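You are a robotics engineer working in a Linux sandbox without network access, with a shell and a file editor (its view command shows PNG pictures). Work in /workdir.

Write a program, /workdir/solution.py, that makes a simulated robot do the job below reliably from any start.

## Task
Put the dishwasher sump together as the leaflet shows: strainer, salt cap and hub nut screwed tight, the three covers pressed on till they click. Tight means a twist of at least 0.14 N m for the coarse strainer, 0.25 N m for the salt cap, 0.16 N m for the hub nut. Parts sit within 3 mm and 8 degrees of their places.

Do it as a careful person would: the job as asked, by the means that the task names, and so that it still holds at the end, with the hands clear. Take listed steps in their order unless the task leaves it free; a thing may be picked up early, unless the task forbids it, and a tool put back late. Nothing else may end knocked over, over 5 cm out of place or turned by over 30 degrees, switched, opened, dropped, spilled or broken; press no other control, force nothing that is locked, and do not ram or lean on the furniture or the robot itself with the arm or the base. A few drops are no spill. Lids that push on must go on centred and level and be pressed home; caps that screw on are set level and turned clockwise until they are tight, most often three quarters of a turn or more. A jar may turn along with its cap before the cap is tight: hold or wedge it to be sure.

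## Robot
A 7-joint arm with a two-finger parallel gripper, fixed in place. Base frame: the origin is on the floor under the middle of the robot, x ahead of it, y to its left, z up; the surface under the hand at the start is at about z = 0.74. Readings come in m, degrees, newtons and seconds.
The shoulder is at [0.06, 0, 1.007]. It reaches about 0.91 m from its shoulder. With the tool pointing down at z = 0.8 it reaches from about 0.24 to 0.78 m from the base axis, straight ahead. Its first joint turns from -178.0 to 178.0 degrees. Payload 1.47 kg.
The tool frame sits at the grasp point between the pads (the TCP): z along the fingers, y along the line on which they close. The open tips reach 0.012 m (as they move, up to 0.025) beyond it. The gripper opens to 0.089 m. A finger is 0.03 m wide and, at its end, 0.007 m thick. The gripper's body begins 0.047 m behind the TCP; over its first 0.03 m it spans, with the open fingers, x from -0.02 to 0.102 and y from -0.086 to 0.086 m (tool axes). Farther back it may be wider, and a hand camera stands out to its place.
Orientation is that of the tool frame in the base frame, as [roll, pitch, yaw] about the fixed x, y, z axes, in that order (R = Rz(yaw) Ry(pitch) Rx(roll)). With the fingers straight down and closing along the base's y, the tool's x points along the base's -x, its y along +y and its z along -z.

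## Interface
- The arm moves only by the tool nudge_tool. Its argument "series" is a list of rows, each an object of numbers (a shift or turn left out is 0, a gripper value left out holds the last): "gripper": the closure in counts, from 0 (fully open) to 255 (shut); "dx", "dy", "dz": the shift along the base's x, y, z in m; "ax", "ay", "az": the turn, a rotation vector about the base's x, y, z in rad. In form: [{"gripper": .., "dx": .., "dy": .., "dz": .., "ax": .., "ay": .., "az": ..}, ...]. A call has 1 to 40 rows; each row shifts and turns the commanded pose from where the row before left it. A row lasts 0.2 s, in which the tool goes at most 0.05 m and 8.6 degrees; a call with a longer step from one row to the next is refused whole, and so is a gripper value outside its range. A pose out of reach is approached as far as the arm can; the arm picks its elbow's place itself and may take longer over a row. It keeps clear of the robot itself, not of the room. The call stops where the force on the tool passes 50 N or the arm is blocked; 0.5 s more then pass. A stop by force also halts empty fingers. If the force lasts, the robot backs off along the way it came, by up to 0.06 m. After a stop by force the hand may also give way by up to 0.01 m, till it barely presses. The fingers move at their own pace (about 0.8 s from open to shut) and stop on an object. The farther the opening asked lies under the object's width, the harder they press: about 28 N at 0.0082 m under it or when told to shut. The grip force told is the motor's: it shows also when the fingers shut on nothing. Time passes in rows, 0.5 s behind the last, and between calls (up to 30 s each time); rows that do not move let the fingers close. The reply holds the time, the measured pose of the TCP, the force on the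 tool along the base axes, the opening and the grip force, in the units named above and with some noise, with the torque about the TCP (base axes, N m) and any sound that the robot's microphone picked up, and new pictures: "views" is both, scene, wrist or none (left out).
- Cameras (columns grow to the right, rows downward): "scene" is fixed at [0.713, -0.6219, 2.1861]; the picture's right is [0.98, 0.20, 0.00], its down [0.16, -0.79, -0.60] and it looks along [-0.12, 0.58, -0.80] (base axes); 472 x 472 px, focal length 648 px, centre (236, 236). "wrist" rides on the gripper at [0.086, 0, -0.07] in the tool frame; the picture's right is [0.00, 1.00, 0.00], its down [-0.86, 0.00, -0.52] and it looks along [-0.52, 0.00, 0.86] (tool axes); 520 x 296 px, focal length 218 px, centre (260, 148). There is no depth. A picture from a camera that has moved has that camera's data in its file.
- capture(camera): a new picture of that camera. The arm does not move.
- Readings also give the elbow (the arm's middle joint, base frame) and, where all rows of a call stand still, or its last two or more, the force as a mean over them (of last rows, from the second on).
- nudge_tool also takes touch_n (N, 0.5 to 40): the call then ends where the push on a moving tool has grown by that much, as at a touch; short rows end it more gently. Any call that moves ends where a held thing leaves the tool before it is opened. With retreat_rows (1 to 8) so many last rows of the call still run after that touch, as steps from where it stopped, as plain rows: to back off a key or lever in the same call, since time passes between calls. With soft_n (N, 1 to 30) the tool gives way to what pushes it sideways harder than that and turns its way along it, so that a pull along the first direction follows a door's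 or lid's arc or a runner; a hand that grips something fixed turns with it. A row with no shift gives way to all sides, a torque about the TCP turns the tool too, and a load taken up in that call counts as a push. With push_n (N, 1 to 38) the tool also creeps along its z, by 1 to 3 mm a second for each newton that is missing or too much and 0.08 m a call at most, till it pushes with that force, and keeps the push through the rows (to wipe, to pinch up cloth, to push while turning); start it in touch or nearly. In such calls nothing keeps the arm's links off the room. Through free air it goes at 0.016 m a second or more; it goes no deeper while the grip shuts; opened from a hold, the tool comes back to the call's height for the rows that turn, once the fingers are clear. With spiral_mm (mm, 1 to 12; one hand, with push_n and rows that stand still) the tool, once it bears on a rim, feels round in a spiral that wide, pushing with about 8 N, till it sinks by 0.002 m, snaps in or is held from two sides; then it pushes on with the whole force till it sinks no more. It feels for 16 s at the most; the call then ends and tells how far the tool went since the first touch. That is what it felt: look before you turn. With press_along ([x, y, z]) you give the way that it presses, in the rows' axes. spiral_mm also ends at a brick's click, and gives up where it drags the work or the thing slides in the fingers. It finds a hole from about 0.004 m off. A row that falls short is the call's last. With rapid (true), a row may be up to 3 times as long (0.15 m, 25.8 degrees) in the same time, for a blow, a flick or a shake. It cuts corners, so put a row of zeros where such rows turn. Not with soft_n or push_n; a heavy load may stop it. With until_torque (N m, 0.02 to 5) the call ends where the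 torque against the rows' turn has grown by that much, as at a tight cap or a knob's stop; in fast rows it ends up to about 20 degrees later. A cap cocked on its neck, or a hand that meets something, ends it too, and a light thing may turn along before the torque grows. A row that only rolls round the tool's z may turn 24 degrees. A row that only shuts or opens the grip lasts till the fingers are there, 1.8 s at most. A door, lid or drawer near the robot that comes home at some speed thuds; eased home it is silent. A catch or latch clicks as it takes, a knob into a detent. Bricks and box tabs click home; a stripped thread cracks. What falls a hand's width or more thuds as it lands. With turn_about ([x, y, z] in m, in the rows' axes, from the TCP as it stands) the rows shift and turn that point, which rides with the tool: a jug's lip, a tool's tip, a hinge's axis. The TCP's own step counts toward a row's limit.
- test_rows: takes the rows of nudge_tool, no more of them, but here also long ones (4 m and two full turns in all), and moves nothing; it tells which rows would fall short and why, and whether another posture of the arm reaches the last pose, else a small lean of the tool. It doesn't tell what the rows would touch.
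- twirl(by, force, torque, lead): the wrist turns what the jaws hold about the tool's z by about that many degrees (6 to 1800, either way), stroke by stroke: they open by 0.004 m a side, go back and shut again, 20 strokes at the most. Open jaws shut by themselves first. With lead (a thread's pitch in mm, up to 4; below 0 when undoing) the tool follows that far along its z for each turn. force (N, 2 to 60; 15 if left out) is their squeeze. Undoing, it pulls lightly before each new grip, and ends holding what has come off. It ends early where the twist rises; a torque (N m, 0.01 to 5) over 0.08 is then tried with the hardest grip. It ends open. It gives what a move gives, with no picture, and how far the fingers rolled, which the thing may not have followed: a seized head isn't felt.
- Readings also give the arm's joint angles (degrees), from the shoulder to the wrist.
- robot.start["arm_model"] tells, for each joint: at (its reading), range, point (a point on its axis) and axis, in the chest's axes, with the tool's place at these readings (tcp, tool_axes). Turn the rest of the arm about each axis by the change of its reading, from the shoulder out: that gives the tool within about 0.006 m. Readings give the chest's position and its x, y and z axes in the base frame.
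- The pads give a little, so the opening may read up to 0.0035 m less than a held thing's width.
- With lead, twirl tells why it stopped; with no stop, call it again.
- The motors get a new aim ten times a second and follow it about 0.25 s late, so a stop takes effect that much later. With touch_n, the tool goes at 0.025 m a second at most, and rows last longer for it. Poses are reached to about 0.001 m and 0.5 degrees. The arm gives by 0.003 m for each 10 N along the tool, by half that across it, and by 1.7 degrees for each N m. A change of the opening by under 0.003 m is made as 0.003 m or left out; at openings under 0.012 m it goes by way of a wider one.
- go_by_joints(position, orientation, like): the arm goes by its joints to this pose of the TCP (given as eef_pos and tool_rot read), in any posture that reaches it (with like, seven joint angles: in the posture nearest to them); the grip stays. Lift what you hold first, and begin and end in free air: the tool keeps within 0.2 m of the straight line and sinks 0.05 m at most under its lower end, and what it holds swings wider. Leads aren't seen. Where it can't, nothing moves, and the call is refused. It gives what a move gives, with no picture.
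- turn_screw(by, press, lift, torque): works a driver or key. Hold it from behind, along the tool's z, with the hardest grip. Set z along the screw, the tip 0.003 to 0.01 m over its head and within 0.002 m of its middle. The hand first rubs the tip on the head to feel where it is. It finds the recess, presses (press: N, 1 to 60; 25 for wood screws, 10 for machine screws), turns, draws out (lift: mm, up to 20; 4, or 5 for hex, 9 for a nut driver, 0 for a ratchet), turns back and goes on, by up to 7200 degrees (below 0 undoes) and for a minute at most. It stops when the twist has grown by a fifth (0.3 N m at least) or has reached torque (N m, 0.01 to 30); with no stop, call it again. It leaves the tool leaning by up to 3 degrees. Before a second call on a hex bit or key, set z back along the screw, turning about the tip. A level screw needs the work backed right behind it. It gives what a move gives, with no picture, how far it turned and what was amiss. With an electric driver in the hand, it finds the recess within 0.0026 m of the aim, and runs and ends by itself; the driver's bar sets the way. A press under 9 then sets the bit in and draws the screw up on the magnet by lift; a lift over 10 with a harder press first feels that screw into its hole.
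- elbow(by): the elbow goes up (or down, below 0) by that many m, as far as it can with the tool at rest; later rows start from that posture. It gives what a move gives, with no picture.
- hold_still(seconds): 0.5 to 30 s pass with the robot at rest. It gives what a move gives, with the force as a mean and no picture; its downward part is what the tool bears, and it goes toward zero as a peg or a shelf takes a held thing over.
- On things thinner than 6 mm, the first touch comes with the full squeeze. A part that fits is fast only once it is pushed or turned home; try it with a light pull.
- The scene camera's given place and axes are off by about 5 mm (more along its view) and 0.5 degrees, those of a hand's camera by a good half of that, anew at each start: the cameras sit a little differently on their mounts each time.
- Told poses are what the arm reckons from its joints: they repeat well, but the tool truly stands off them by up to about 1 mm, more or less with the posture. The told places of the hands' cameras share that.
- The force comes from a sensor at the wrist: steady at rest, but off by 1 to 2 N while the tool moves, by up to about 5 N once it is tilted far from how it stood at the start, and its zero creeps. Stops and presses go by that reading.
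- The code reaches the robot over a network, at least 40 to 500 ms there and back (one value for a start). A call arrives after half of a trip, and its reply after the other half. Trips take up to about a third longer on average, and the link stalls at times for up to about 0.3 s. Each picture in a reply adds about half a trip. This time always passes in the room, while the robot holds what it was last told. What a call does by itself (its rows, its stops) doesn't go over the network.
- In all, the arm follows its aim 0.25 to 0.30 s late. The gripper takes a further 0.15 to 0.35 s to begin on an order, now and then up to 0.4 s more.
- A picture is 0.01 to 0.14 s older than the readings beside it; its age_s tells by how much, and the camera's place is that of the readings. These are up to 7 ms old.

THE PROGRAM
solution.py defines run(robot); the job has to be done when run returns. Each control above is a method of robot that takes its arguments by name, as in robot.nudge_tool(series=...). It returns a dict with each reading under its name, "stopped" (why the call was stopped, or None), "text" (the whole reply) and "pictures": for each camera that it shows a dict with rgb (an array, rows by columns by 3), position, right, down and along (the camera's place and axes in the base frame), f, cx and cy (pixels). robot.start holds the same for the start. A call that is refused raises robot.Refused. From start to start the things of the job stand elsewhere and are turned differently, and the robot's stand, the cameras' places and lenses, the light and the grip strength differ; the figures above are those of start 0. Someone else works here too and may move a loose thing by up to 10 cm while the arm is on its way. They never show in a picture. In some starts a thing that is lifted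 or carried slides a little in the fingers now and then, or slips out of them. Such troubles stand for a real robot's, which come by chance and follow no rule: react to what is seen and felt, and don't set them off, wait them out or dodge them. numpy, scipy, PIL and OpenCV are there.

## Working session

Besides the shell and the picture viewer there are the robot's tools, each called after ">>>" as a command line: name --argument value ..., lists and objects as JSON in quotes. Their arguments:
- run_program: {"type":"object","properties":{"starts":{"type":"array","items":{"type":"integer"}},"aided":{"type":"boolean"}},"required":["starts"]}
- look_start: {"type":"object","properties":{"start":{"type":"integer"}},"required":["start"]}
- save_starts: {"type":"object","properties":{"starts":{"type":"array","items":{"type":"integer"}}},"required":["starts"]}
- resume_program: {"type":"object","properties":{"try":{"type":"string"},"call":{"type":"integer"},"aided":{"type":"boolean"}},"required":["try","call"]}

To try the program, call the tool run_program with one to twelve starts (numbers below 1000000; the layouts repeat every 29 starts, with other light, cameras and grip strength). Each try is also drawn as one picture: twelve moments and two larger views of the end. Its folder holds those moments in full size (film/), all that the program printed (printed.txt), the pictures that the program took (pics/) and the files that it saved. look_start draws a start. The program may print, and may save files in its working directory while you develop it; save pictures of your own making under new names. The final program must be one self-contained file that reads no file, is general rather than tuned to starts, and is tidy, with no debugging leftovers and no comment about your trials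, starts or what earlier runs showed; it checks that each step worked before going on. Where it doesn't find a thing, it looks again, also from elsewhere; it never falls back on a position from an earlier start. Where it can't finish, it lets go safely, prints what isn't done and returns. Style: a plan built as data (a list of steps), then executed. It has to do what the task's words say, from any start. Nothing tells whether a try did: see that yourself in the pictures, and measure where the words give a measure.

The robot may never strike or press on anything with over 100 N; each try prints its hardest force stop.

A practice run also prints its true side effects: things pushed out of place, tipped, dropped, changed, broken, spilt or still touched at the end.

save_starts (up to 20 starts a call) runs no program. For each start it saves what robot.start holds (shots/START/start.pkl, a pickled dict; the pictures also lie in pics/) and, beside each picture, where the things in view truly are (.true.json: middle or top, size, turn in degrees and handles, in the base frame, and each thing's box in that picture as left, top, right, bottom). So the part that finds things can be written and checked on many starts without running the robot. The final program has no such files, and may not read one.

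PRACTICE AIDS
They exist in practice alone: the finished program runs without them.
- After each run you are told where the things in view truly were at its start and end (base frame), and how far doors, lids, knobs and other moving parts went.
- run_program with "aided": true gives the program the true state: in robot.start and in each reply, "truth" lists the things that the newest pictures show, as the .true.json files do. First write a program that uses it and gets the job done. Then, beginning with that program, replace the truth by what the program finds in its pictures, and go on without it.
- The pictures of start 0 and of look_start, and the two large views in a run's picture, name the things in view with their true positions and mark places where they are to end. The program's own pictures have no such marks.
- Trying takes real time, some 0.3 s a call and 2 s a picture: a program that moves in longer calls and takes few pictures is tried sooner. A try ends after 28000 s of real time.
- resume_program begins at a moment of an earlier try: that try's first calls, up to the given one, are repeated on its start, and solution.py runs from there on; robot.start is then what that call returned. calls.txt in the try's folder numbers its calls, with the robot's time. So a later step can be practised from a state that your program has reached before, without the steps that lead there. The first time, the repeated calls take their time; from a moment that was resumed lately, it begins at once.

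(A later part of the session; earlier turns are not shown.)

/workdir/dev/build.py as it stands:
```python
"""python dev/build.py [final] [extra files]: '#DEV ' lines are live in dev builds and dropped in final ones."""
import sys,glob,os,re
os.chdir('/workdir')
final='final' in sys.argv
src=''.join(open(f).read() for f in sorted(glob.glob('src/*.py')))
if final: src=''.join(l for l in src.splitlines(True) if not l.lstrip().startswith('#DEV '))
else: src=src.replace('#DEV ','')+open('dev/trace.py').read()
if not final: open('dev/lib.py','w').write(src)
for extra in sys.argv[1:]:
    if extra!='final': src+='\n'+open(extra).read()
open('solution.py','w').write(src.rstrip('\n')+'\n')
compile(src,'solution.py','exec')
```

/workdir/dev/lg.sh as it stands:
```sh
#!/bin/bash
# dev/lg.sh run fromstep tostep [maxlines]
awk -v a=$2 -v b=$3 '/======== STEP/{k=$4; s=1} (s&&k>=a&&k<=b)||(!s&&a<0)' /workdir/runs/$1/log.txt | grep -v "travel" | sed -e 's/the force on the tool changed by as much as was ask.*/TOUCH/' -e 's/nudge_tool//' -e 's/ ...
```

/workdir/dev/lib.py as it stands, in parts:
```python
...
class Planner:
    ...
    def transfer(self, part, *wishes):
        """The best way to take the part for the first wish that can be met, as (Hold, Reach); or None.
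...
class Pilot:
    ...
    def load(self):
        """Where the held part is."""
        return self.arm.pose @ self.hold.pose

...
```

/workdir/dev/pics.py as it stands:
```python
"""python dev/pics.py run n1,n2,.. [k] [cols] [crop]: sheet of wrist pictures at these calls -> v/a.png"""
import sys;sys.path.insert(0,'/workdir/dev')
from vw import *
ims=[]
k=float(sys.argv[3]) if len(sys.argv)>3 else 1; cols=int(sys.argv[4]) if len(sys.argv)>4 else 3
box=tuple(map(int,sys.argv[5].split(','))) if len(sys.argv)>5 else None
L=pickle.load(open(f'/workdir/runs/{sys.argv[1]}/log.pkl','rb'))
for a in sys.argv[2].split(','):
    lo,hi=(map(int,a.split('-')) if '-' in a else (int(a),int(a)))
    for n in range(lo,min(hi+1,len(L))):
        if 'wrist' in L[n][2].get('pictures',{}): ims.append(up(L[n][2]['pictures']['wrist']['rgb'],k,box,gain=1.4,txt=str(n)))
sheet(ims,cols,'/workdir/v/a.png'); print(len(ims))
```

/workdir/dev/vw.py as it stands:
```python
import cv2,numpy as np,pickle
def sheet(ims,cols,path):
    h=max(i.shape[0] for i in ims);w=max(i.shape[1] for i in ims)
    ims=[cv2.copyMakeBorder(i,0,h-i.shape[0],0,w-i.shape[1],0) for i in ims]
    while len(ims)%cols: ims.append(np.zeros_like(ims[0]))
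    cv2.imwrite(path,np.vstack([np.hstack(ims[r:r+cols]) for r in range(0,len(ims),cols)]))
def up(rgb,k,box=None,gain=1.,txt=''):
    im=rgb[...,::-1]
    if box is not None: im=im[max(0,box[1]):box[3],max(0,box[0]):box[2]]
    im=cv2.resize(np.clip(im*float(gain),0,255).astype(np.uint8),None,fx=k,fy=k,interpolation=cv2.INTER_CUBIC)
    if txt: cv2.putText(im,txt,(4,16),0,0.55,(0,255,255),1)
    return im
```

```bash
cd /workdir && sed -n 3,8p runs/036_start36/log.txt | cut -c1-250; grep -h -B3 "stopped on its way (None)" runs/027_start36/log.txt runs/027_start41/log.txt | cut -c1-220; sed -n 3,12p runs/036_start36/calls.txt | cut -c1-150;  grep -n "^30[2-5]" runs/036_start36/calls.txt | cut -c1-250
```

```text
[0] travel [758.3 -50.7 807.3] at 0.94
[1] SETBACK spray arm the arm stopped on its way (None)
[4] plan spray arm lean 20.17 [-2.3 -0.  29.6] 0.55 88.00
[4] travel [758.3 -50.7 807.3] at 0.86
[6] close look spray arm 0.09 [ 0.4  0.6 -2. ] 16.99 17.51
[6] travel [724.3  47.3 934.3] at 0.86
[290] lifted True [-0.3  0.  -0.4]
[290] travel [372.8 360.3 903.4] at 0.97
[291]    REFUSED go_by_joints it found no way there; nothing moved
[291] SETBACK coarse strainer the arm stopped on its way (None)
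--
[276] lifted True [ 0.1  0.5 -0. ]
[276] travel [210.4 514.9 809.8] at 0.97
[277]    REFUSED go_by_joints it found no way there; nothing moved
[277] SETBACK coarse strainer the arm stopped on its way (None)
3 7.0 s nudge_tool
4 12.0 s go_by_joints
5 13.4 s nudge_tool
6 17.0 s go_by_joints
7 18.4 s nudge_tool
8 22.0 s go_by_joints
9 23.4 s nudge_tool
10 27.0 s go_by_joints
11 28.4 s nudge_tool
12 30.3 s go_by_joints
302:302 813.3 s nudge_tool
303:303 816.4 s nudge_tool
304:304 818.2 s nudge_tool
305:305 819.8 s nudge_tool
```

```bash
cd /workdir && python dev/build.py dev/rec.py && cat dev/sm.py
```

```text
"""python dev/sm.py NNN: setbacks and end state of each try of a batch"""
import sys,glob,re
for d in sorted(glob.glob(f'/workdir/runs/{sys.argv[1]}_*'),key=lambda d:int(d.split('start')[-1])):
    try: T=open(d+'/log.txt').read().splitlines()
    except OSError: print(d,'no log'); continue
    s=int(d.split('start')[-1]); steps=[l for l in T if '== STEP' in l]
    print(f"== {s} (L{s%29}) steps {len(steps)}",T[-1][:60])
    ev=[]
    for l in T:
        n=l.split(']')[0][1:]
        if 'SETBACK' in l or 'STUCK' in l: ev.append(n+':'+re.sub(r'\(.*left the tool.*','SLIP',l.split(' ',2)[2])[:60])
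        elif 'SLID' in l: ev.append(n+':SLID')
        elif 'passed its limit' in l: ev.append(n+':FORCE')
        elif 'thud' in l: ev.append(n+':thud')
        elif 'Error' in l or 'REFUSED' in l: ev.append(n+':'+l[:100])
    if ev: print('   '+' | '.join(ev[:14]))
```

>>> run_program --starts '[65,70,76,59,66,82,61,63,64,67]' --aided true

```text
start 65: the program ran to its end; ended at 968 s after 330 calls; force stops 0; side effects: none; picture: runs/037_start65/film.png
truly, at the start (base frame, m): dishwasher sump middle [0.477, 0.321, 0.811], turned -45.0 degrees; valve ball middle [0.375, 0.601, 0.75], turned 141.0 degrees; pump impeller middle [0.124, 0.634, 0.752], turned -89.0 degrees; mesh filter middle [0.288, 0.432, 0.771], turned -172.0 degrees; flood float middle [0.238, 0.677, 0.763], turned -63.0 degrees; salt cap seal middle [0.573, 0.083, 0.763], turned -46.0 degrees; bearing ring middle [0.632, 0.023, 0.763], turned -46.0 degrees; spray arm middle [0.759, -0.031, 0.756], turned -146.0 degrees; thrust washer middle [0.699, 0.09, 0.762], turned -46.0 degrees; valve cap middle [0.183, 0.572, 0.766], turned -45.0 degrees; pump cover middle [0.236, 0.519, 0.767], turned -45.0 degrees; coarse strainer middle [0.492, 0.569, 0.767], turned -55.0 degrees; float dome middle [0.275, 0.614, 0.772], turned -45.0 degrees; salt cap middle [0.513, 0.004, 0.751], turned -66.0 degrees; hub nut middle [0.626, 0.173, 0.762], turned -37.0 degrees
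truly, at the end (base frame, m): dishwasher sump middle [0.477, 0.321, 0.811], turned -45.0 degrees; mesh filter middle [0.371, 0.357, 0.797], turned 180.0 degrees; flood float middle [0.59, 0.291, 0.789], turned -118.0 degrees; salt cap seal middle [0.512, 0.215, 0.78], turned -66.0 degrees; spray arm middle [0.502, 0.345, 0.856], turned 135.0 degrees; valve cap middle [0.449, 0.434, 0.792], turned -76.0 degrees; pump cover middle [0.435, 0.28, 0.794], turned -105.0 degrees; coarse strainer middle [0.371, 0.357, 0.807], turned -33.0 degrees; float dome middle [0.589, 0.291, 0.798], turned -88.0 degrees; salt cap middle [0.511, 0.214, 0.793], turned 83.0 degrees; hub nut middle [0.502, 0.345, 0.879], turned -17.0 degrees; sump leaflet middle [0.687, 0.539, 0.873], turned -43.0 degrees; sump parts board middle [0.24, 0.515, 0.748], turned -45.0 degrees; spray arm board middle [0.697, 0.095, 0.752], turned -45.0 degrees

start 70: the program ran to its end; ended at 945 s after 325 calls; force stops 0; side effects: none; picture: runs/037_start70/film.png
truly, at the start (base frame, m): dishwasher sump middle [0.526, 0.358, 0.811], turned -44.0 degrees; valve ball middle [0.355, 0.508, 0.762], turned -27.0 degrees; pump impeller middle [0.238, 0.355, 0.752], turned 145.0 degrees; mesh filter middle [0.167, 0.69, 0.759], turned 106.0 degrees; flood float middle [0.144, 0.45, 0.751], turned -141.0 degrees; salt cap seal middle [0.61, 0.13, 0.763], turned -45.0 degrees; bearing ring middle [0.669, 0.072, 0.763], turned -45.0 degrees; spray arm middle [0.873, 0.067, 0.749], turned 48.0 degrees; thrust washer middle [0.736, 0.139, 0.762], turned -45.0 degrees; valve cap middle [0.219, 0.607, 0.766], turned -45.0 degrees; pump cover middle [0.272, 0.554, 0.767], turned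 -45.0 degrees; coarse strainer middle [0.512, 0.651, 0.768], turned 28.0 degrees; float dome middle [0.274, 0.673, 0.772], turned -9.0 degrees; salt cap middle [0.626, -0.011, 0.751], turned 139.0 degrees; hub nut middle [0.46, 0.159, 0.75], turned 179.0 degrees
truly, at the end (base frame, m): dishwasher sump middle [0.526, 0.357, 0.811], turned -45.0 degrees; mesh filter middle [0.42, 0.393, 0.797], turned 69.0 degrees; flood float middle [0.638, 0.329, 0.789], turned -161.0 degrees; salt cap seal middle [0.562, 0.252, 0.78], turned -7.0 degrees; spray arm middle [0.551, 0.382, 0.856], turned 136.0 degrees; valve cap middle [0.497, 0.47, 0.792], turned -75.0 degrees; pump cover middle [0.485, 0.316, 0.794], turned -102.0 degrees; coarse strainer middle [0.42, 0.392, 0.807], turned -87.0 degrees; float dome middle [0.639, 0.329, 0.798], turned -50.0 degrees; salt cap middle [0.561, 0.251, 0.793], turned 23.0 degrees; hub nut middle [0.55, 0.382, 0.879], turned -173.0 degrees; sump leaflet middle [0.741, 0.545, 0.873], turned -50.0 degrees; spray arm board middle [0.736, 0.155, 0.752], turned -47.0 degrees; sump parts board middle [0.275, 0.551, 0.748], turned -45.0 degrees

start 76: the program ran to its end; ended at 682 s after 272 calls; force stops 0; side effects: none; picture: runs/037_start76/film.png
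truly, at the start (base frame, m): dishwasher sump middle [0.548, 0.338, 0.811], turned -45.0 degrees; valve ball middle [0.364, 0.414, 0.762], turned -11.0 degrees; pump impeller middle [0.375, 0.269, 0.752], turned 159.0 degrees; mesh filter middle [0.288, 0.693, 0.765], turned 104.0 degrees; flood float middle [0.13, 0.51, 0.758], turned -130.0 degrees; salt cap seal middle [0.63, 0.093, 0.763], turned -45.0 degrees; bearing ring middle [0.689, 0.034, 0.763], turned -45.0 degrees; spray arm middle [0.799, 0.003, 0.761], turned 47.0 degrees; thrust washer middle [0.756, 0.101, 0.762], turned -45.0 degrees; valve cap middle [0.265, 0.584, 0.766], turned -46.0 degrees; pump cover middle [0.317, 0.53, 0.767], turned -46.0 degrees; coarse strainer middle [0.353, 0.211, 0.763], turned -168.0 degrees; float dome middle [0.165, 0.446, 0.76], turned -146.0 degrees; salt cap middle [0.479, 0.142, 0.751], turned 22.0 degrees; hub nut middle [0.823, 0.203, 0.762], turned -28.0 degrees; sump parts board middle [0.321, 0.526, 0.748], turned -46.0 degrees
truly, at the end (base frame, m): dishwasher sump middle [0.547, 0.336, 0.811], turned -45.0 degrees; mesh filter middle [0.44, 0.371, 0.797], turned 68.0 degrees; flood float middle [0.659, 0.308, 0.789], turned -140.0 degrees; bearing ring middle [0.688, 0.036, 0.763], turned -46.0 degrees; spray arm middle [0.799, 0.005, 0.761], turned 46.0 degrees; thrust washer middle [0.756, 0.103, 0.762], turned -46.0 degrees; valve cap middle [0.517, 0.449, 0.792], turned -68.0 degrees; pump cover middle [0.506, 0.295, 0.794], turned -99.0 degrees; coarse strainer middle [0.44, 0.37, 0.809], turned 108.0 degrees; float dome middle [0.66, 0.308, 0.798], turned 169.0 degrees; salt cap middle [0.583, 0.23, 0.793], turned 121.0 degrees; hub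 nut middle [0.824, 0.205, 0.762], turned -28.0 degrees; sump parts board middle [0.321, 0.526, 0.748], turned -46.0 degrees; sump leaflet middle [0.757, 0.528, 0.873], turned -43.0 degrees
coarse strainer: it does not go onto its seat
coarse strainer: it cannot be taken from above
coarse strainer: it is not fast
coarse strainer: there is no free way
coarse strainer: there is no free way
coarse strainer: there is no free way
coarse strainer: there is no free way
coarse strainer: there is no free way
Stopped, as the coarse strainer could not be fitted. Not done: coarse strainer, bearing ring, spray arm, thrust washer, hub nut.

start 59: the program ran to its end; ended at 727 s after 329 calls; force stops 0; side effects: sump strainer on the floor; picture: runs/037_start59/film.png
truly, at the start (base frame, m): dishwasher sump middle [0.614, 0.269, 0.811], turned -47.0 degrees; pump impeller middle [0.396, 0.259, 0.758], turned 139.0 degrees; mesh filter middle [0.468, 0.14, 0.759], turned -3.0 degrees; flood float middle [0.186, 0.406, 0.751], turned 32.0 degrees; salt cap seal middle [0.713, 0.014, 0.763], turned -48.0 degrees; bearing ring middle [0.768, -0.047, 0.763], turned -48.0 degrees; spray arm middle [0.838, -0.129, 0.761], turned 59.0 degrees; thrust washer middle [0.839, 0.016, 0.762], turned -48.0 degrees; valve cap middle [0.325, 0.501, 0.766], turned -45.0 degrees; pump cover middle [0.378, 0.448, 0.767], turned -45.0 degrees; coarse strainer middle [0.477, 0.438, 0.78], turned -138.0 degrees; float dome middle [0.235, 0.513, 0.76], turned -145.0 degrees; salt cap middle [0.908, 0.067, 0.763], turned 69.0 degrees; hub nut middle [0.857, 0.189, 0.762], turned -137.0 degrees
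truly, at the end (base frame, m): dishwasher sump middle [0.52, 0.358, 0.818], turned -107.0 degrees; mesh filter middle [0.502, 0.469, 0.809], turned -45.0 degrees; flood float middle [0.547, 0.246, 0.791], turned -55.0 degrees; salt cap seal middle [0.441, 0.278, 0.787], turned -34.0 degrees; bearing ring middle [0.768, -0.045, 0.763], turned -48.0 degrees; spray arm middle [0.838, -0.128, 0.761], turned 59.0 degrees; thrust washer middle [0.839, 0.018, 0.762], turned -48.0 degrees; valve cap middle [0.606, 0.437, 0.799], turned -129.0 degrees; pump cover middle [0.464, 0.376, 0.803], turned -129.0 degrees; float dome middle [0.547, 0.246, 0.8], turned 108.0 degrees; salt cap middle [0.31, 0.401, 0.763], turned 118.0 degrees; hub nut middle [0.859, 0.19, 0.762], turned -138.0 degrees; sump parts board middle [0.381, 0.446, 0.748], turned -45.0 degrees
salt cap: it does not go onto its seat
salt cap: the sump is not to be seen
salt cap: it does not go onto its seat
salt cap: it does not go onto its seat
salt cap: it does not go onto its seat
salt cap: it does not go onto its seat
salt cap: it does not go onto its seat
salt cap: it does not go onto its seat
Stopped, as the salt cap could not be fitted. Not done: salt cap, coarse strainer, bearing ring, spray arm, thrust washer, hub nut.

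start 66: the program ran to its end; ended at 994 s after 362 calls; force stops 0; side effects: none; picture: runs/037_start66/film.png
truly, at the start (base frame, m): dishwasher sump middle [0.539, 0.391, 0.811], turned -42.0 degrees; valve ball middle [0.319, 0.467, 0.762], turned 8.0 degrees; pump impeller middle [0.381, 0.33, 0.752], turned 142.0 degrees; mesh filter middle [0.298, 0.376, 0.759], turned -50.0 degrees; flood float middle [0.417, 0.722, 0.758], turned -47.0 degrees; salt cap seal middle [0.634, 0.151, 0.763], turned -50.0 degrees; bearing ring middle [0.687, 0.088, 0.763], turned -50.0 degrees; spray arm middle [0.873, 0.081, 0.759], turned -107.0 degrees; thrust washer middle [0.76, 0.149, 0.762], turned -50.0 degrees; valve cap middle [0.257, 0.646, 0.766], turned -48.0 degrees; pump cover middle [0.308, 0.59, 0.767], turned -48.0 degrees; coarse strainer middle [0.359, 0.535, 0.78], turned -153.0 degrees; float dome middle [0.095, 0.601, 0.76], turned -164.0 degrees; salt cap middle [0.472, 0.187, 0.751], turned -38.0 degrees; hub nut middle [0.73, 0.232, 0.762], turned 165.0 degrees; spray arm board middle [0.755, 0.155, 0.752], turned -50.0 degrees
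truly, at the end (base frame, m): dishwasher sump middle [0.538, 0.391, 0.811], turned -43.0 degrees; mesh filter middle [0.432, 0.422, 0.797], turned -63.0 degrees; flood float middle [0.652, 0.368, 0.789], turned 32.0 degrees; salt cap seal middle [0.578, 0.288, 0.78], turned -23.0 degrees; spray arm middle [0.562, 0.416, 0.856], turned 136.0 degrees; valve cap middle [0.505, 0.503, 0.792], turned -75.0 degrees; pump cover middle [0.499, 0.348, 0.794], turned -113.0 degrees; coarse strainer middle [0.431, 0.422, 0.807], turned -165.0 degrees; float dome middle [0.653, 0.367, 0.798], turned 138.0 degrees; salt cap middle [0.578, 0.286, 0.793], turned -175.0 degrees; hub nut middle [0.562, 0.417, 0.879], turned -176.0 degrees; sump leaflet middle [0.732, 0.6, 0.873], turned -49.0 degrees; sump parts board middle [0.311, 0.587, 0.748], turned -48.0 degrees; spray arm board middle [0.763, 0.164, 0.752], turned -53.0 degrees

start 82: the program ran to its end; ended at 955 s after 332 calls; force stops 0; side effects: none; picture: runs/037_start82/film.png
truly, at the start (base frame, m): dishwasher sump middle [0.516, 0.298, 0.811], turned -50.0 degrees; valve ball middle [0.307, 0.653, 0.762], turned -69.0 degrees; pump impeller middle [0.416, 0.536, 0.764], turned -162.0 degrees; mesh filter middle [0.406, 0.153, 0.759], turned -147.0 degrees; flood float middle [0.189, 0.31, 0.751], turned -54.0 degrees; salt cap seal middle [0.626, 0.059, 0.763], turned -47.0 degrees; bearing ring middle [0.682, -0.002, 0.763], turned -47.0 degrees; spray arm middle [0.892, -0.013, 0.757], turned 87.0 degrees; thrust washer middle [0.752, 0.062, 0.762], turned -47.0 degrees; valve cap middle [0.222, 0.549, 0.766], turned -44.0 degrees; pump cover middle [0.276, 0.497, 0.767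], turned -44.0 degrees; coarse strainer middle [0.127, 0.548, 0.768], turned -129.0 degrees; float dome middle [0.317, 0.424, 0.772], turned 53.0 degrees; salt cap middle [0.794, 0.175, 0.763], turned 79.0 degrees; hub nut middle [0.642, -0.095, 0.75], turned 132.0 degrees; sump parts board middle [0.279, 0.494, 0.748], turned -44.0 degrees
truly, at the end (base frame, m): dishwasher sump middle [0.515, 0.296, 0.811], turned -50.0 degrees; mesh filter middle [0.413, 0.341, 0.797], turned -121.0 degrees; flood float middle [0.625, 0.259, 0.789], turned -97.0 degrees; salt cap seal middle [0.542, 0.189, 0.78], turned -11.0 degrees; spray arm middle [0.542, 0.319, 0.856], turned 129.0 degrees; valve cap middle [0.496, 0.411, 0.792], turned -79.0 degrees; pump cover middle [0.471, 0.259, 0.794], turned -109.0 degrees; coarse strainer middle [0.412, 0.34, 0.807], turned -170.0 degrees; float dome middle [0.626, 0.259, 0.798], turned 18.0 degrees; salt cap middle [0.542, 0.188, 0.793], turned -146.0 degrees; hub nut middle [0.542, 0.319, 0.879], turned 177.0 degrees; sump leaflet middle [0.713, 0.489, 0.873], turned -45.0 degrees; sump parts board middle [0.279, 0.494, 0.748], turned -44.0 degrees; spray arm board middle [0.748, 0.062, 0.752], turned -45.0 degrees
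mesh filter: it does not go onto its seat

start 61: the program ran to its end; ended at 976 s after 304 calls; force stops 0; side effects: none; picture: runs/037_start61/film.png
truly, at the start (base frame, m): dishwasher sump middle [0.496, 0.331, 0.811], turned -45.0 degrees; pump impeller middle [0.064, 0.56, 0.752], turned 96.0 degrees; mesh filter middle [0.378, 0.175, 0.759], turned -40.0 degrees; flood float middle [0.199, 0.377, 0.763], turned 168.0 degrees; salt cap seal middle [0.569, 0.088, 0.763], turned -45.0 degrees; bearing ring middle [0.627, 0.029, 0.763], turned -45.0 degrees; spray arm middle [0.82, 0.008, 0.757], turned -80.0 degrees; thrust washer middle [0.694, 0.096, 0.762], turned -45.0 degrees; valve cap middle [0.181, 0.57, 0.766], turned -48.0 degrees; pump cover middle [0.231, 0.515, 0.767], turned -48.0 degrees; coarse strainer middle [0.378, 0.49, 0.78], turned 133.0 degrees; float dome middle [0.07, 0.44, 0.76], turned 147.0 degrees; salt cap middle [0.554, -0.032, 0.751], turned -9.0 degrees; hub nut middle [0.775, 0.257, 0.75], turned -148.0 degrees; spray arm board middle [0.689, 0.102, 0.752], turned -45.0 degrees
truly, at the end (base frame, m): dishwasher sump middle [0.495, 0.331, 0.811], turned -45.0 degrees; mesh filter middle [0.39, 0.367, 0.797], turned -25.0 degrees; flood float middle [0.608, 0.302, 0.789], turned 131.0 degrees; salt cap seal middle [0.53, 0.223, 0.78], turned -53.0 degrees; spray arm middle [0.521, 0.355, 0.856], turned -46.0 degrees; valve cap middle [0.468, 0.444, 0.792], turned -79.0 degrees; pump cover middle [0.454, 0.29, 0.794], turned -101.0 degrees; coarse strainer middle [0.389, 0.367, 0.807], turned 120.0 degrees; float dome middle [0.608, 0.301, 0.798], turned 85.0 degrees; salt cap middle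 [0.53, 0.224, 0.793], turned 136.0 degrees; hub nut middle [0.52, 0.355, 0.879], turned -131.0 degrees; sump leaflet middle [0.678, 0.518, 0.873], turned -46.0 degrees; spray arm board middle [0.694, 0.1, 0.752], turned -44.0 degrees; sump parts board middle [0.234, 0.511, 0.748], turned -48.0 degrees

start 63: the program ran to its end; ended at 1011 s after 309 calls; force stops 0; side effects: none; picture: runs/037_start63/film.png
truly, at the start (base frame, m): dishwasher sump middle [0.472, 0.237, 0.811], turned -43.0 degrees; pump impeller middle [0.259, 0.204, 0.752], turned 163.0 degrees; mesh filter middle [0.035, 0.469, 0.759], turned 36.0 degrees; flood float middle [0.345, 0.368, 0.759], turned 38.0 degrees; salt cap seal middle [0.563, -0.004, 0.763], turned -44.0 degrees; bearing ring middle [0.623, -0.062, 0.763], turned -44.0 degrees; spray arm middle [0.818, 0.036, 0.761], turned 35.0 degrees; thrust washer middle [0.689, 0.007, 0.762], turned -44.0 degrees; valve cap middle [0.183, 0.501, 0.766], turned -45.0 degrees; pump cover middle [0.236, 0.448, 0.767], turned -45.0 degrees; coarse strainer middle [0.266, 0.529, 0.78], turned -72.0 degrees; float dome middle [0.179, 0.284, 0.767], turned -85.0 degrees; salt cap middle [0.615, -0.138, 0.759], turned -130.0 degrees; hub nut middle [0.715, -0.141, 0.758], turned -55.0 degrees; spray arm board middle [0.683, 0.013, 0.752], turned -44.0 degrees
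truly, at the end (base frame, m): dishwasher sump middle [0.471, 0.238, 0.811], turned -44.0 degrees; mesh filter middle [0.364, 0.271, 0.797], turned -15.0 degrees; flood float middle [0.584, 0.212, 0.789], turned -77.0 degrees; salt cap seal middle [0.509, 0.134, 0.78], turned -5.0 degrees; spray arm middle [0.494, 0.263, 0.856], turned -42.0 degrees; valve cap middle [0.44, 0.35, 0.792], turned -82.0 degrees; pump cover middle [0.431, 0.196, 0.794], turned -103.0 degrees; coarse strainer middle [0.364, 0.271, 0.807], turned -99.0 degrees; float dome middle [0.584, 0.212, 0.798], turned -138.0 degrees; salt cap middle [0.508, 0.133, 0.793], turned -113.0 degrees; hub nut middle [0.495, 0.263, 0.879], turned -15.0 degrees; sump leaflet middle [0.659, 0.473, 0.873], turned -48.0 degrees; spray arm board middle [0.683, 0.01, 0.752], turned -43.0 degrees; sump parts board middle [0.24, 0.445, 0.748], turned -45.0 degrees

start 64: the program ran to its end; ended at 939 s after 305 calls; force stops 0; side effects: none; picture: runs/037_start64/film.png
truly, at the start (base frame, m): dishwasher sump middle [0.477, 0.392, 0.811], turned -45.0 degrees; valve ball middle [0.363, 0.66, 0.762], turned -53.0 degrees; pump impeller middle [0.264, 0.33, 0.752], turned -68.0 degrees; mesh filter middle [0.074, 0.651, 0.759], turned 17.0 degrees; flood float middle [0.224, 0.483, 0.763], turned 28.0 degrees; salt cap seal middle [0.558, 0.15, 0.763], turned -48.0 degrees; bearing ring middle [0.613, 0.088, 0.763], turned -48.0 degrees; spray arm middle [0.778, 0.024, 0.756], turned -85.0 degrees; thrust washer middle [0.684, 0.152, 0.762], turned -48.0 degrees; valve cap middle [0.2, 0.651, 0.766], turned -45.0 degrees; pump cover middle [0.253, 0.597, 0.767], turned -45.0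 degrees; coarse strainer middle [0.312, 0.282, 0.768], turned -145.0 degrees; float dome middle [0.236, 0.721, 0.772], turned 95.0 degrees; salt cap middle [0.699, 0.328, 0.76], turned 37.0 degrees; hub nut middle [0.609, 0.255, 0.762], turned 21.0 degrees; sump parts board middle [0.257, 0.594, 0.748], turned -45.0 degrees
truly, at the end (base frame, m): dishwasher sump middle [0.474, 0.386, 0.811], turned -47.0 degrees; mesh filter middle [0.37, 0.426, 0.797], turned -24.0 degrees; flood float middle [0.586, 0.353, 0.789], turned -12.0 degrees; salt cap seal middle [0.505, 0.28, 0.78], turned -75.0 degrees; spray arm middle [0.499, 0.409, 0.856], turned -47.0 degrees; valve cap middle [0.451, 0.5, 0.792], turned -71.0 degrees; pump cover middle [0.432, 0.347, 0.794], turned -100.0 degrees; coarse strainer middle [0.37, 0.426, 0.807], turned -139.0 degrees; float dome middle [0.586, 0.353, 0.798], turned 42.0 degrees; salt cap middle [0.505, 0.279, 0.793], turned 166.0 degrees; hub nut middle [0.5, 0.41, 0.879], turned 75.0 degrees; sump leaflet middle [0.667, 0.593, 0.873], turned -40.0 degrees; sump parts board middle [0.257, 0.594, 0.748], turned -45.0 degrees; spray arm board middle [0.681, 0.156, 0.752], turned -47.0 degrees
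salt cap: it does not go onto its seat

start 67: the program ran to its end; ended at 1010 s after 329 calls; force stops 0; side effects: none; picture: runs/037_start67/film.png
truly, at the start (base frame, m): dishwasher sump middle [0.469, 0.371, 0.811], turned -47.0 degrees; valve ball middle [0.18, 0.407, 0.75], turned 138.0 degrees; pump impeller middle [0.279, 0.341, 0.752], turned 158.0 degrees; mesh filter middle [0.134, 0.478, 0.766], turned -132.0 degrees; flood float middle [0.337, 0.255, 0.751], turned -142.0 degrees; salt cap seal middle [0.577, 0.152, 0.763], turned -43.0 degrees; bearing ring middle [0.638, 0.095, 0.763], turned -43.0 degrees; spray arm middle [0.763, 0.015, 0.754], turned -150.0 degrees; thrust washer middle [0.703, 0.164, 0.762], turned -43.0 degrees; valve cap middle [0.187, 0.652, 0.766], turned -46.0 degrees; pump cover middle [0.239, 0.598, 0.767], turned -46.0 degrees; coarse strainer middle [0.368, 0.646, 0.78], turned 121.0 degrees; float dome middle [0.235, 0.715, 0.772], turned 13.0 degrees; salt cap middle [0.498, 0.095, 0.751], turned 174.0 degrees; hub nut middle [0.718, 0.314, 0.762], turned -128.0 degrees; spray arm board middle [0.697, 0.17, 0.752], turned -43.0 degrees
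truly, at the end (base frame, m): dishwasher sump middle [0.469, 0.368, 0.811], turned -46.0 degrees; mesh filter middle [0.364, 0.405, 0.797], turned -168.0 degrees; flood float middle [0.581, 0.338, 0.789], turned -152.0 degrees; salt cap seal middle [0.502, 0.261, 0.78], turned -13.0 degrees; spray arm middle [0.494, 0.393, 0.856], turned 134.0 degrees; valve cap middle [0.442, 0.482, 0.792], turned -76.0 degrees; pump cover middle [0.427, 0.328, 0.794], turned -106.0 degrees; coarse strainer middle [0.363, 0.405, 0.807], turned 108.0 degrees; float dome middle [0.581, 0.338, 0.798], turned -26.0 degrees; salt cap middle [0.502, 0.261, 0.793], turned 52.0 degrees; hub nut middle [0.494, 0.392, 0.879], turned -115.0 degrees; sump leaflet middle [0.693, 0.61, 0.873], turned -42.0 degrees; spray arm board middle [0.702, 0.178, 0.752], turned -45.0 degrees; sump parts board middle [0.242, 0.594, 0.748], turned -46.0 degrees
```

```bash
cd /workdir; python dev/sm.py 037; dev/lg.sh 037_start59 8 8 50
```

```text
== 59 (L1) steps 9 [327] wall 864.91 cpu 49.64 pics 86
   196:SLID | 205:salt cap it does not go onto its seat | 212:thud | 216:salt cap the sump is not to be seen | 219:SLID | 226:[226]    REFUSED go_by_joints it found no way there; nothing moved | 253:salt cap it does not go onto its seat | 257:SLID | 259:thud | 266:SLID | 269:[269]    REFUSED go_by_joints it found no way there; nothing moved | 276:salt cap it does not go onto its seat | 287:salt cap it does not go onto its seat | 300:salt cap it does not go onto its seat
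== 61 (L3) steps 14 [304] wall 969.37 cpu 56.31 pics 83
== 63 (L5) steps 14 [309] wall 948.05 cpu 59.09 pics 85
== 64 (L6) steps 14 [305] wall 950.53 cpu 58.00 pics 83
   205:salt cap it does not go onto its seat
== 65 (L7) steps 14 [330] wall 944.16 cpu 65.18 pics 94
== 66 (L8) steps 14 [360] wall 967.19 cpu 68.10 pics 101
   293:[293]    REFUSED go_by_joints it found no way there; nothing moved | 294:[294]    REFUSED go_by_joints it found no way there; nothing moved
== 67 (L9) steps 14 [329] wall 965.21 cpu 58.32 pics 91
== 70 (L12) steps 14 [324] wall 922.69 cpu 61.19 pics 88
   224:[224]    REFUSED go_by_joints it found no way there; nothing moved
== 76 (L18) steps 10 [272] wall 683.98 cpu 41.02 pics 75
   100:SLID | 213:coarse strainer it does not go onto its seat | 224:coarse strainer it cannot be taken from above | 238:SLID | 255:coarse strainer it is not fast | 258:coarse strainer there is no free way | 261:coarse strainer there is no free way | 264:coarse strainer there is no free way | 267:coarse strainer there is no free way | 270:coarse strainer there is no free way | 270:the coarse strainer could not be fitted
== 82 (L24) steps 14 [332] wall 964.41 cpu 54.03 pics 90
   204:mesh filter it does not go onto its seat
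[186] ======== STEP 8 salt cap clock 382.50
[186] plan salt cap lean 45.00 [-15.8 -0. 25.4] 0.06 70.00
[189] close look salt cap 0.61 [-0.6 1.2 -0.] 0.00 0.00
[192] gripped [-0.7 -0.2 0.1] 55.80 56.00 27.50 [-0.6 0.4 -0.2]
[192] gauge salt cap 0.64 [1.1 0. -0.2] [0. -0. 1.5] 
[193] lifted True [0.1 0.1 -0.]
[196] gauge salt cap 0.97 [1.4 -0.1 -3.] [0. -0.3 1.9] other SLID
[196] sump now 0.76 [0.7 0.6 0.] -0.11
[199] gauge salt cap 0.96 [-0.2 -0.1 -0.1] [-0. 0.2 -0.4] 
[199] sump now 0.76 [-0.1 -0.1 -0.] 0.01
[201] {'touch_n': 4} -> [643.3 157.8 819.] F [-0.6, -0.2, 0.8] Tz -0.05 w 55.80 27.60 [] row 4: TOUCH
[201] down salt cap 15.18 [-0.2 0.5] [-0.6 -0.2 0.8]
[202] {'push_n': 8, 'spiral_mm': 3} -> [640.2 155.2 818.5] F [-0.64, -1.31, 7.51] Tz -0.16 w 55.80 26.90 ['the tool went since the first touch: [-0.0032, -0.0024, -0.0005]'] 
[203] {'touch_n': 4} -> [640.3 155.2 818.5] F [-0.7, 0.1, 0.7] Tz -0.10 w 55.80 27.60 [] row 3: TOUCH
[203] down salt cap 14.67 [-3. -2.3] [-0.7 0.1 0.7]
[204] {'push_n': 8, 'spiral_mm': 3} -> [638.4 154.4 818.3] F [-1.31, -0.86, 7.52] Tz -0.11 w 55.10 26.30 ['the tool went since the first touch: [-0.0014, -0.0007, -0.0004]'] 
[205] {'touch_n': 4} -> [638.4 154.4 818.3] F [0.1, -0.1, 0.8] Tz -0.08 w 55.10 26.60 [] row 4: TOUCH
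[205] down salt cap 14.45 [-5.1 -3.1] [0.1 -0.1 0.8]
[205] SETBACK salt cap it does not go onto its seat
[206] {'touch_n': 10} -> [638.3 154.3 818.] F [-0.9, -0.6, -2.1] Tz -0.08 w 55.10 26.90 [] row 4: TOUCH
[209] gauge salt cap 0.87 [-0.1 -0. 0.3] [-0. 0.1 -0.2] 
[209] sump now 0.36 [1.9 -2.3 0.] -0.71
[212] {} -> [552.7 226.4 954.4] F [-0.64, 0.08, -0.05] Tz -0.03 w 55.80 26.70 ['heard: thud, thud'] 
[212] sump now 0.07 [0.5 1. 0.] -0.53
[214] sump now 0.14 [-2.9 -1.1 -0.] 0.82
[216] sump now 0.11 [-0.7 1.8 0.] -0.56
[216] sump now 0.11 [-0.7 1.8 0.] -0.56
[216] SETBACK salt cap the sump is not to be seen
[219] gauge salt cap 0.75 [-5.3 0.6 -1.1] [-0.3 -18.6 -2.9] other SLID
[219] sump now 0.09 [-0.1 -0.2 0.] -0.05
[222] sump now 0.07 [0.8 1.3 0.] -0.57
[224] sump now 0.13 [-1.8 -2.3 -0.] 0.77
[226] sump now 0.11 [-0.1 2.6 -0.] -0.09
[226] sump now 0.54 [1.8 -0.9 0.] -0.11
[226] REFUSED go_by_joints it found no way there; nothing moved
[230] {'touch_n': 4} -> [334.1 392.4 782.9] F [-0.9, 0.5, 0.9] Tz -0.15 w 55.10 27.00 [] row 15: TOUCH
[238] board 1.33 1.36 [-0.1 0.3 -0.] 0.43
[238] seen salt cap 0.70 [339.7 401.1 752.1] 0.00
[238] plan salt cap lean 0.00 [-0. -0. 26.6] 0.00 70.00
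[240] close look salt cap 0.87 [-0.7 -0.5 -0.2] 0.00 0.00
[243] gripped [0.2 -0.1 -0.2] 56.10 56.00 27.20 [-0.4 0.1 -0.1]
[243] gauge salt cap 0.86 [0.2 0.3 0.] [-0. 0.7 0.] 
[244] lifted True [-0.1 -0.3 -0.7]
[247] gauge salt cap 0.82 [0.1 0. -0.1] [0. -0.3 -0.] 
[247] sump now 0.43 [0.3 -0.5 -0.] -0.30
[249] {'touch_n': 4} -> [498.1 213.8 822.3] F [-0.6, -0.4, -0.1] Tz -0.01 w 56.10 27.30 [] row 3: TOUCH
[249] down salt cap 17.90 [-0.3 -0.8] [-0.6 -0.4 -0.1]
[250] {'push_n': 8, 'spiral_mm': 3} -> [498.4 213.1 818.9] F [-0.97, -2.42, 6.84] Tz -0.01 w 56.10 27.70 ['the tool went since the first touch: [0.0001, 0.0001, -0.0024]'] row 5: it sank and
[251] {'touch_n': 4} -> [498.4 213.1 818.9] F [-0.5, -0.2, -0.1] Tz -0.01 w 56.10 27.90 [] row 3: TOUCH
[251] down salt cap 14.50 [-0.2 -1.3] [-0.5 -0.2 -0.1]
```

```bash
cd /workdir && dev/lg.sh 037_start76 9 9 64
```

```text
[199] ======== STEP 9 coarse strainer clock 497.90
[199] plan coarse strainer lean 58.51 [22.8 -0. 67.2] 2.14 47.40
[202] close look coarse strainer 0.62 [1.2 -2.4 0.] 82.66 80.88
[205] gripped [-0.2 0.5 -0.1] 32.00 33.40 27.80 [3.9 2.6 1.7]
[205] gauge coarse strainer 0.57 [0.5 0.4 0.2] [-0. -0.3 4.6] 
[206] lifted True [0.2 0. -0.2]
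[209] gauge coarse strainer 0.49 [-0.1 -0. -2.5] [0. 0.1 -2.8] 
[209] sump now 0.81 [0.1 -0.9 0.] -0.04
[211] {'touch_n': 4} -> [444.9 372.6 885.3] F [0.7, 0.3, 0.2] Tz 0.00 w 31.70 27.50 [] row 5: TOUCH
[211] down coarse strainer 38.48 [-0.1 0.5] [0.7 0.3 0.2]
[212] {'push_n': 8, 'spiral_mm': 3} -> [445. 375. 853.] F [1.32, 0.5, 4.97] Tz 0.00 w 31.70 27.60 ['the tool went since the first touch: [-0.0004, 0.002, -0.032]'] row 5: it sank and bears a
[213] {'touch_n': 4} -> [445. 375. 853.] F [0.5, 0.4, 0.3] Tz 0.00 w 31.70 28.30 [] row 3: TOUCH
[213] down coarse strainer 6.10 [2.3 4.] [0.5 0.4 0.3]
[213] SETBACK coarse strainer it does not go onto its seat
[217] gauge coarse strainer 0.54 [-0.5 -0.6 0.1] [0. -0.7 -2.6] 
[217] sump now 0.82 [-0.4 0.1 0.] 0.09
[219] {'touch_n': 4} -> [443.9 372.5 885.7] F [0.7, 0.6, 0.7] Tz 0.00 w 31.70 28.00 [] row 4: TOUCH
[219] down coarse strainer 38.93 [0.1 0.6] [0.7 0.6 0.7]
[220] {'push_n': 8, 'spiral_mm': 3} -> [443.9 374.5 852.9] F [1.33, 1.45, 6.1] Tz -0.01 w 31.70 27.40 ['the tool went since the first touch: [-0.0002, 0.0017, -0.0325]'] row 5: it sank and b
[221] {'touch_n': 4} -> [443.9 374.5 852.9] F [0.7, 0.5, 0.6] Tz -0.01 w 31.70 27.80 [] row 3: TOUCH
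[221] down coarse strainer 6.09 [1.5 3.3] [0.7 0.5 0.6]
[224] SETBACK coarse strainer it cannot be taken from above
[227] plan coarse strainer lean 1.24 [-0. -0. 69.5] 0.00 47.40
[229] close look coarse strainer 0.72 [1. -0.8 -0.7] 3.10 1.24
[232] gripped [-0.3 0.8 0.1] 31.70 33.40 28.20 [-0.8 0.8 -0.4]
[232] gauge coarse strainer 0.54 [0.4 0.3 -0.] [0. 0.5 -0.] 
[233] {'touch_n': 10} -> [439.9 368.6 852.7] F [-3.0, -2.5, -0.9] Tz 0.02 w 31.70 27.40 [] row 4: TOUCH
[234] {'touch_n': 10} -> [440.8 370.8 854.2] F [0.5, 0.8, -0.9] Tz 0.01 w 31.70 27.70 [] row 4: TOUCH
[235] lifted True [-0.3 0.1 -0.4]
[238] gauge coarse strainer 0.74 [-4.8 0.1 -0.1] [0.1 -4.2 1.2] other SLID
[238] sump now 0.78 [-0.3 -0.3 -0.] 0.41
[241] gauge coarse strainer 0.78 [-0.1 0.1 1.1] [0. 0. 0.3] 
[241] sump now 0.75 [0.3 0.3 0.] -0.24
[243] {'touch_n': 4} -> [440.9 370.7 852.9] F [0.1, 0.0, -1.0] Tz 0.02 w 31.70 27.90 [] row 21: TOUCH
[243] down coarse strainer 4.20 [-0.6 0.4] [0.1 0. -1.]
[246] plan coarse strainer lean 0.13 [0. 0. 69.5] 0.01 47.40
[248] close look coarse strainer 0.73 [1.1 0.6 -0.5] 1.57 0.13
[251] gripped [-0.4 0.6 0.7] 31.10 33.40 28.00 [-0.9 0.7 -0.6]
[251] gauge coarse strainer 0.55 [0.8 0.2 -0.1] [0. 0.8 -0.2] 
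[252] twirl {'by': 720, 'force': 20, 'torque': 0.27, 'lead': 4} -> [438.8 369.8 850.7] F [0.1, -0.1, -0.5] Tz -0.01 w 31.70 28.00 ['fingers rolled: 196.0', 'strokes: 7', 'stopped: the arm ha
[252] twirled 2.65 [0.1 -0.1 -0.5]
[255] sump now 0.68 [1.9 0.5 0.] -0.11
[255] ON SEAT coarse strainer 0.72 0.72 [1. 0.1 0.2] 2.58
[255] SETBACK coarse strainer it is not fast
[258] plan coarse strainer lean 2.58 [-0. -0. 71.] 0.38 47.40
[258] SETBACK coarse strainer there is no free way
[261] plan coarse strainer lean 2.58 [-0. -0. 71.] 0.38 47.40
[261] SETBACK coarse strainer there is no free way
[263] {} -> [434. 368.6 1021.1] F [0.1, -0.4, -0.7] Tz 0.01 w 88.40 0.00 ['out of reach, approached as far as the arm can: row 1 (row 1: joint 7 at its end (1 is at the shoulder); short by 0
[264] {} -> [433.6 368.2 1032.] F [0.0, -0.2, -0.6] Tz 0.00 w 88.40 0.10 ['out of reach, approached as far as the arm can: row 1 (row 1: joint 7 at its end (1 is at the shoulder); short by 0
[264] plan coarse strainer lean 2.58 [-0. -0. 71.] 0.38 47.40
[264] SETBACK coarse strainer there is no free way
[266] {} -> [431.9 367.1 1053.6] F [0.0, -0.1, -0.7] Tz 0.01 w 88.40 0.00 ['out of reach, approached as far as the arm can: row 2 (row 2: joint 7 at its end (1 is at the shoulder); short by 
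[267] {} -> [431.8 366.3 1070.] F [-0.2, 0.0, -0.7] Tz 0.00 w 88.40 0.10 ['out of reach, approached as far as the arm can: row 1 (row 1: joint 7 at its end (1 is at the shoulder); short by 0
[267] plan coarse strainer lean 2.58 [-0. -0. 71.] 0.38 47.40
[267] SETBACK coarse strainer there is no free way
[269] {} -> [430.6 365.9 1075.4] F [0.1, -0.1, -0.8] Tz 0.00 w 88.40 0.00 ['out of reach, approached as far as the arm can: row 1 (row 1: joint 7 at its end (1 is at the shoulder); short by 
[270] {} -> [430.4 366.3 1082.5] F [0.1, -0.2, -0.7] Tz 0.01 w 88.40 0.10 ['out of reach, approached as far as the arm can: row 1 (row 1: joint 7 at its end (1 is at the shoulder); short by 
[270] plan coarse strainer lean 2.58 [-0. -0. 71.] 0.38 47.40
[270] SETBACK coarse strainer there is no free way
[270] STUCK the coarse strainer could not be fitted
[272] wall 683.98 cpu 41.02 pics 75
```

```bash
cd /workdir && cat > /tmp/t7.py <<'EOF'
import pickle,numpy as np
L=pickle.load(open('/workdir/runs/037_start59/log.pkl','rb'))
for n in (192,196,199,201,202,203,204,205,206,207,208,209,210,211,212):
    r=L[n][2]; T={t['name']:t for t in r.get('truth',[])}
    print(n,L[n][0][:5],len(L[n][1].get('series',[])),r['eef_pos'],r['tool_rot'],r['contact_force'],[(k[:4],T[k]['centre'],T[k]['tilt']) for k in ('salt cap','dishwasher sump') if k in T and 'pictures' in r and r['pictures']])
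L=pickle.load(open('/workdir/runs/037_start76/log.pkl','rb'))
for n in (251,252,253,254,255,258): print(n,L[n][2]['joint angles'],L[n][2]['stopped'])
EOF
python /tmp/t7.py | cut -c1-230; python dev/pics.py 037_start59 199,209,212,214 1.5 2
```

```text
192 nudge 3 [0.9037, 0.0669, 0.7818] [179.8, -45.0, 7.1] [-0.7, 0.4, -0.3] [('salt', [0.909, 0.067, 0.763], 0), ('dish', [0.615, 0.269, 0.811], 0)]
196 nudge 3 [0.6421, 0.1552, 0.8384] [178.4, -44.9, 60.5] [-0.8, 0.1, 0.1] [('salt', [0.645, 0.16, 0.82], 1), ('dish', [0.615, 0.269, 0.811], 0)]
199 nudge 3 [0.6434, 0.1572, 0.8349] [176.6, -45.2, 63.0] [-0.6, 0.2, -0.1] [('salt', [0.647, 0.161, 0.816], 2), ('dish', [0.615, 0.269, 0.811], 0)]
201 nudge 9 [0.6433, 0.1578, 0.819] [177.1, -45.3, 62.0] [-0.6, -0.2, 0.8] []
202 nudge 5 [0.6402, 0.1552, 0.8185] [177.0, -45.2, 59.4] [4.4, -3.5, 2.2] []
203 nudge 7 [0.6403, 0.1552, 0.8185] [177.0, -45.2, 60.3] [-0.7, 0.1, 0.7] []
204 nudge 5 [0.6384, 0.1544, 0.8183] [178.2, -45.1, 57.0] [3.9, -5.8, 1.5] []
205 nudge 7 [0.6384, 0.1544, 0.8183] [178.3, -45.1, 56.5] [0.1, -0.1, 0.8] []
206 nudge 8 [0.6383, 0.1543, 0.818] [178.4, -45.2, 56.4] [-0.9, -0.6, -2.1] []
207 nudge 4 [0.6389, 0.1539, 0.8649] [177.5, -44.6, 57.3] [-1.1, 0.9, -12.5] []
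208 go_by 0 [0.6445, 0.1554, 0.8661] [176.8, -45.0, 62.2] [-1.1, -1.8, -10.4] []
209 nudge 3 [0.6452, 0.1544, 0.8366] [177.0, -45.2, 62.0] [-0.2, -2.6, -8.8] [('salt', [0.649, 0.159, 0.817], 4), ('dish', [0.618, 0.266, 0.821], 4)]
210 nudge 3 [0.6436, 0.1574, 0.8651] [176.5, -44.7, 62.9] [-1.3, 1.4, -12.1] []
211 go_by 0 [0.5541, 0.226, 0.9618] [-179.6, -31.3, 24.5] [-0.2, 0.0, -0.8] []
212 nudge 3 [0.5527, 0.2264, 0.9544] [-179.7, -31.1, 24.7] [-0.7, 0.0, -0.1] [('salt', [0.553, 0.226, 0.934], 37), ('dish', [0.549, 0.312, 0.817], 2)]
251 [44.2, 18.3, -0.1, 113.9, 0.6, 46.1, -2.3] None
252 [108.4, 83.2, -98.3, 107.5, 81.5, 94.6, 176.2] the arm has no room for the strokes
253 [108.4, 83.2, -98.3, 107.5, 81.5, 94.6, 176.2] None
254 [104.2, 94.3, -110.3, 105.8, 89.2, 109.5, 175.4] None
255 [103.5, 91.7, -112.2, 104.2, 86.7, 110.6, 175.3] None
258 [99.7, 89.3, -119.0, 99.2, 84.8, 117.2, 175.3] None
4
```

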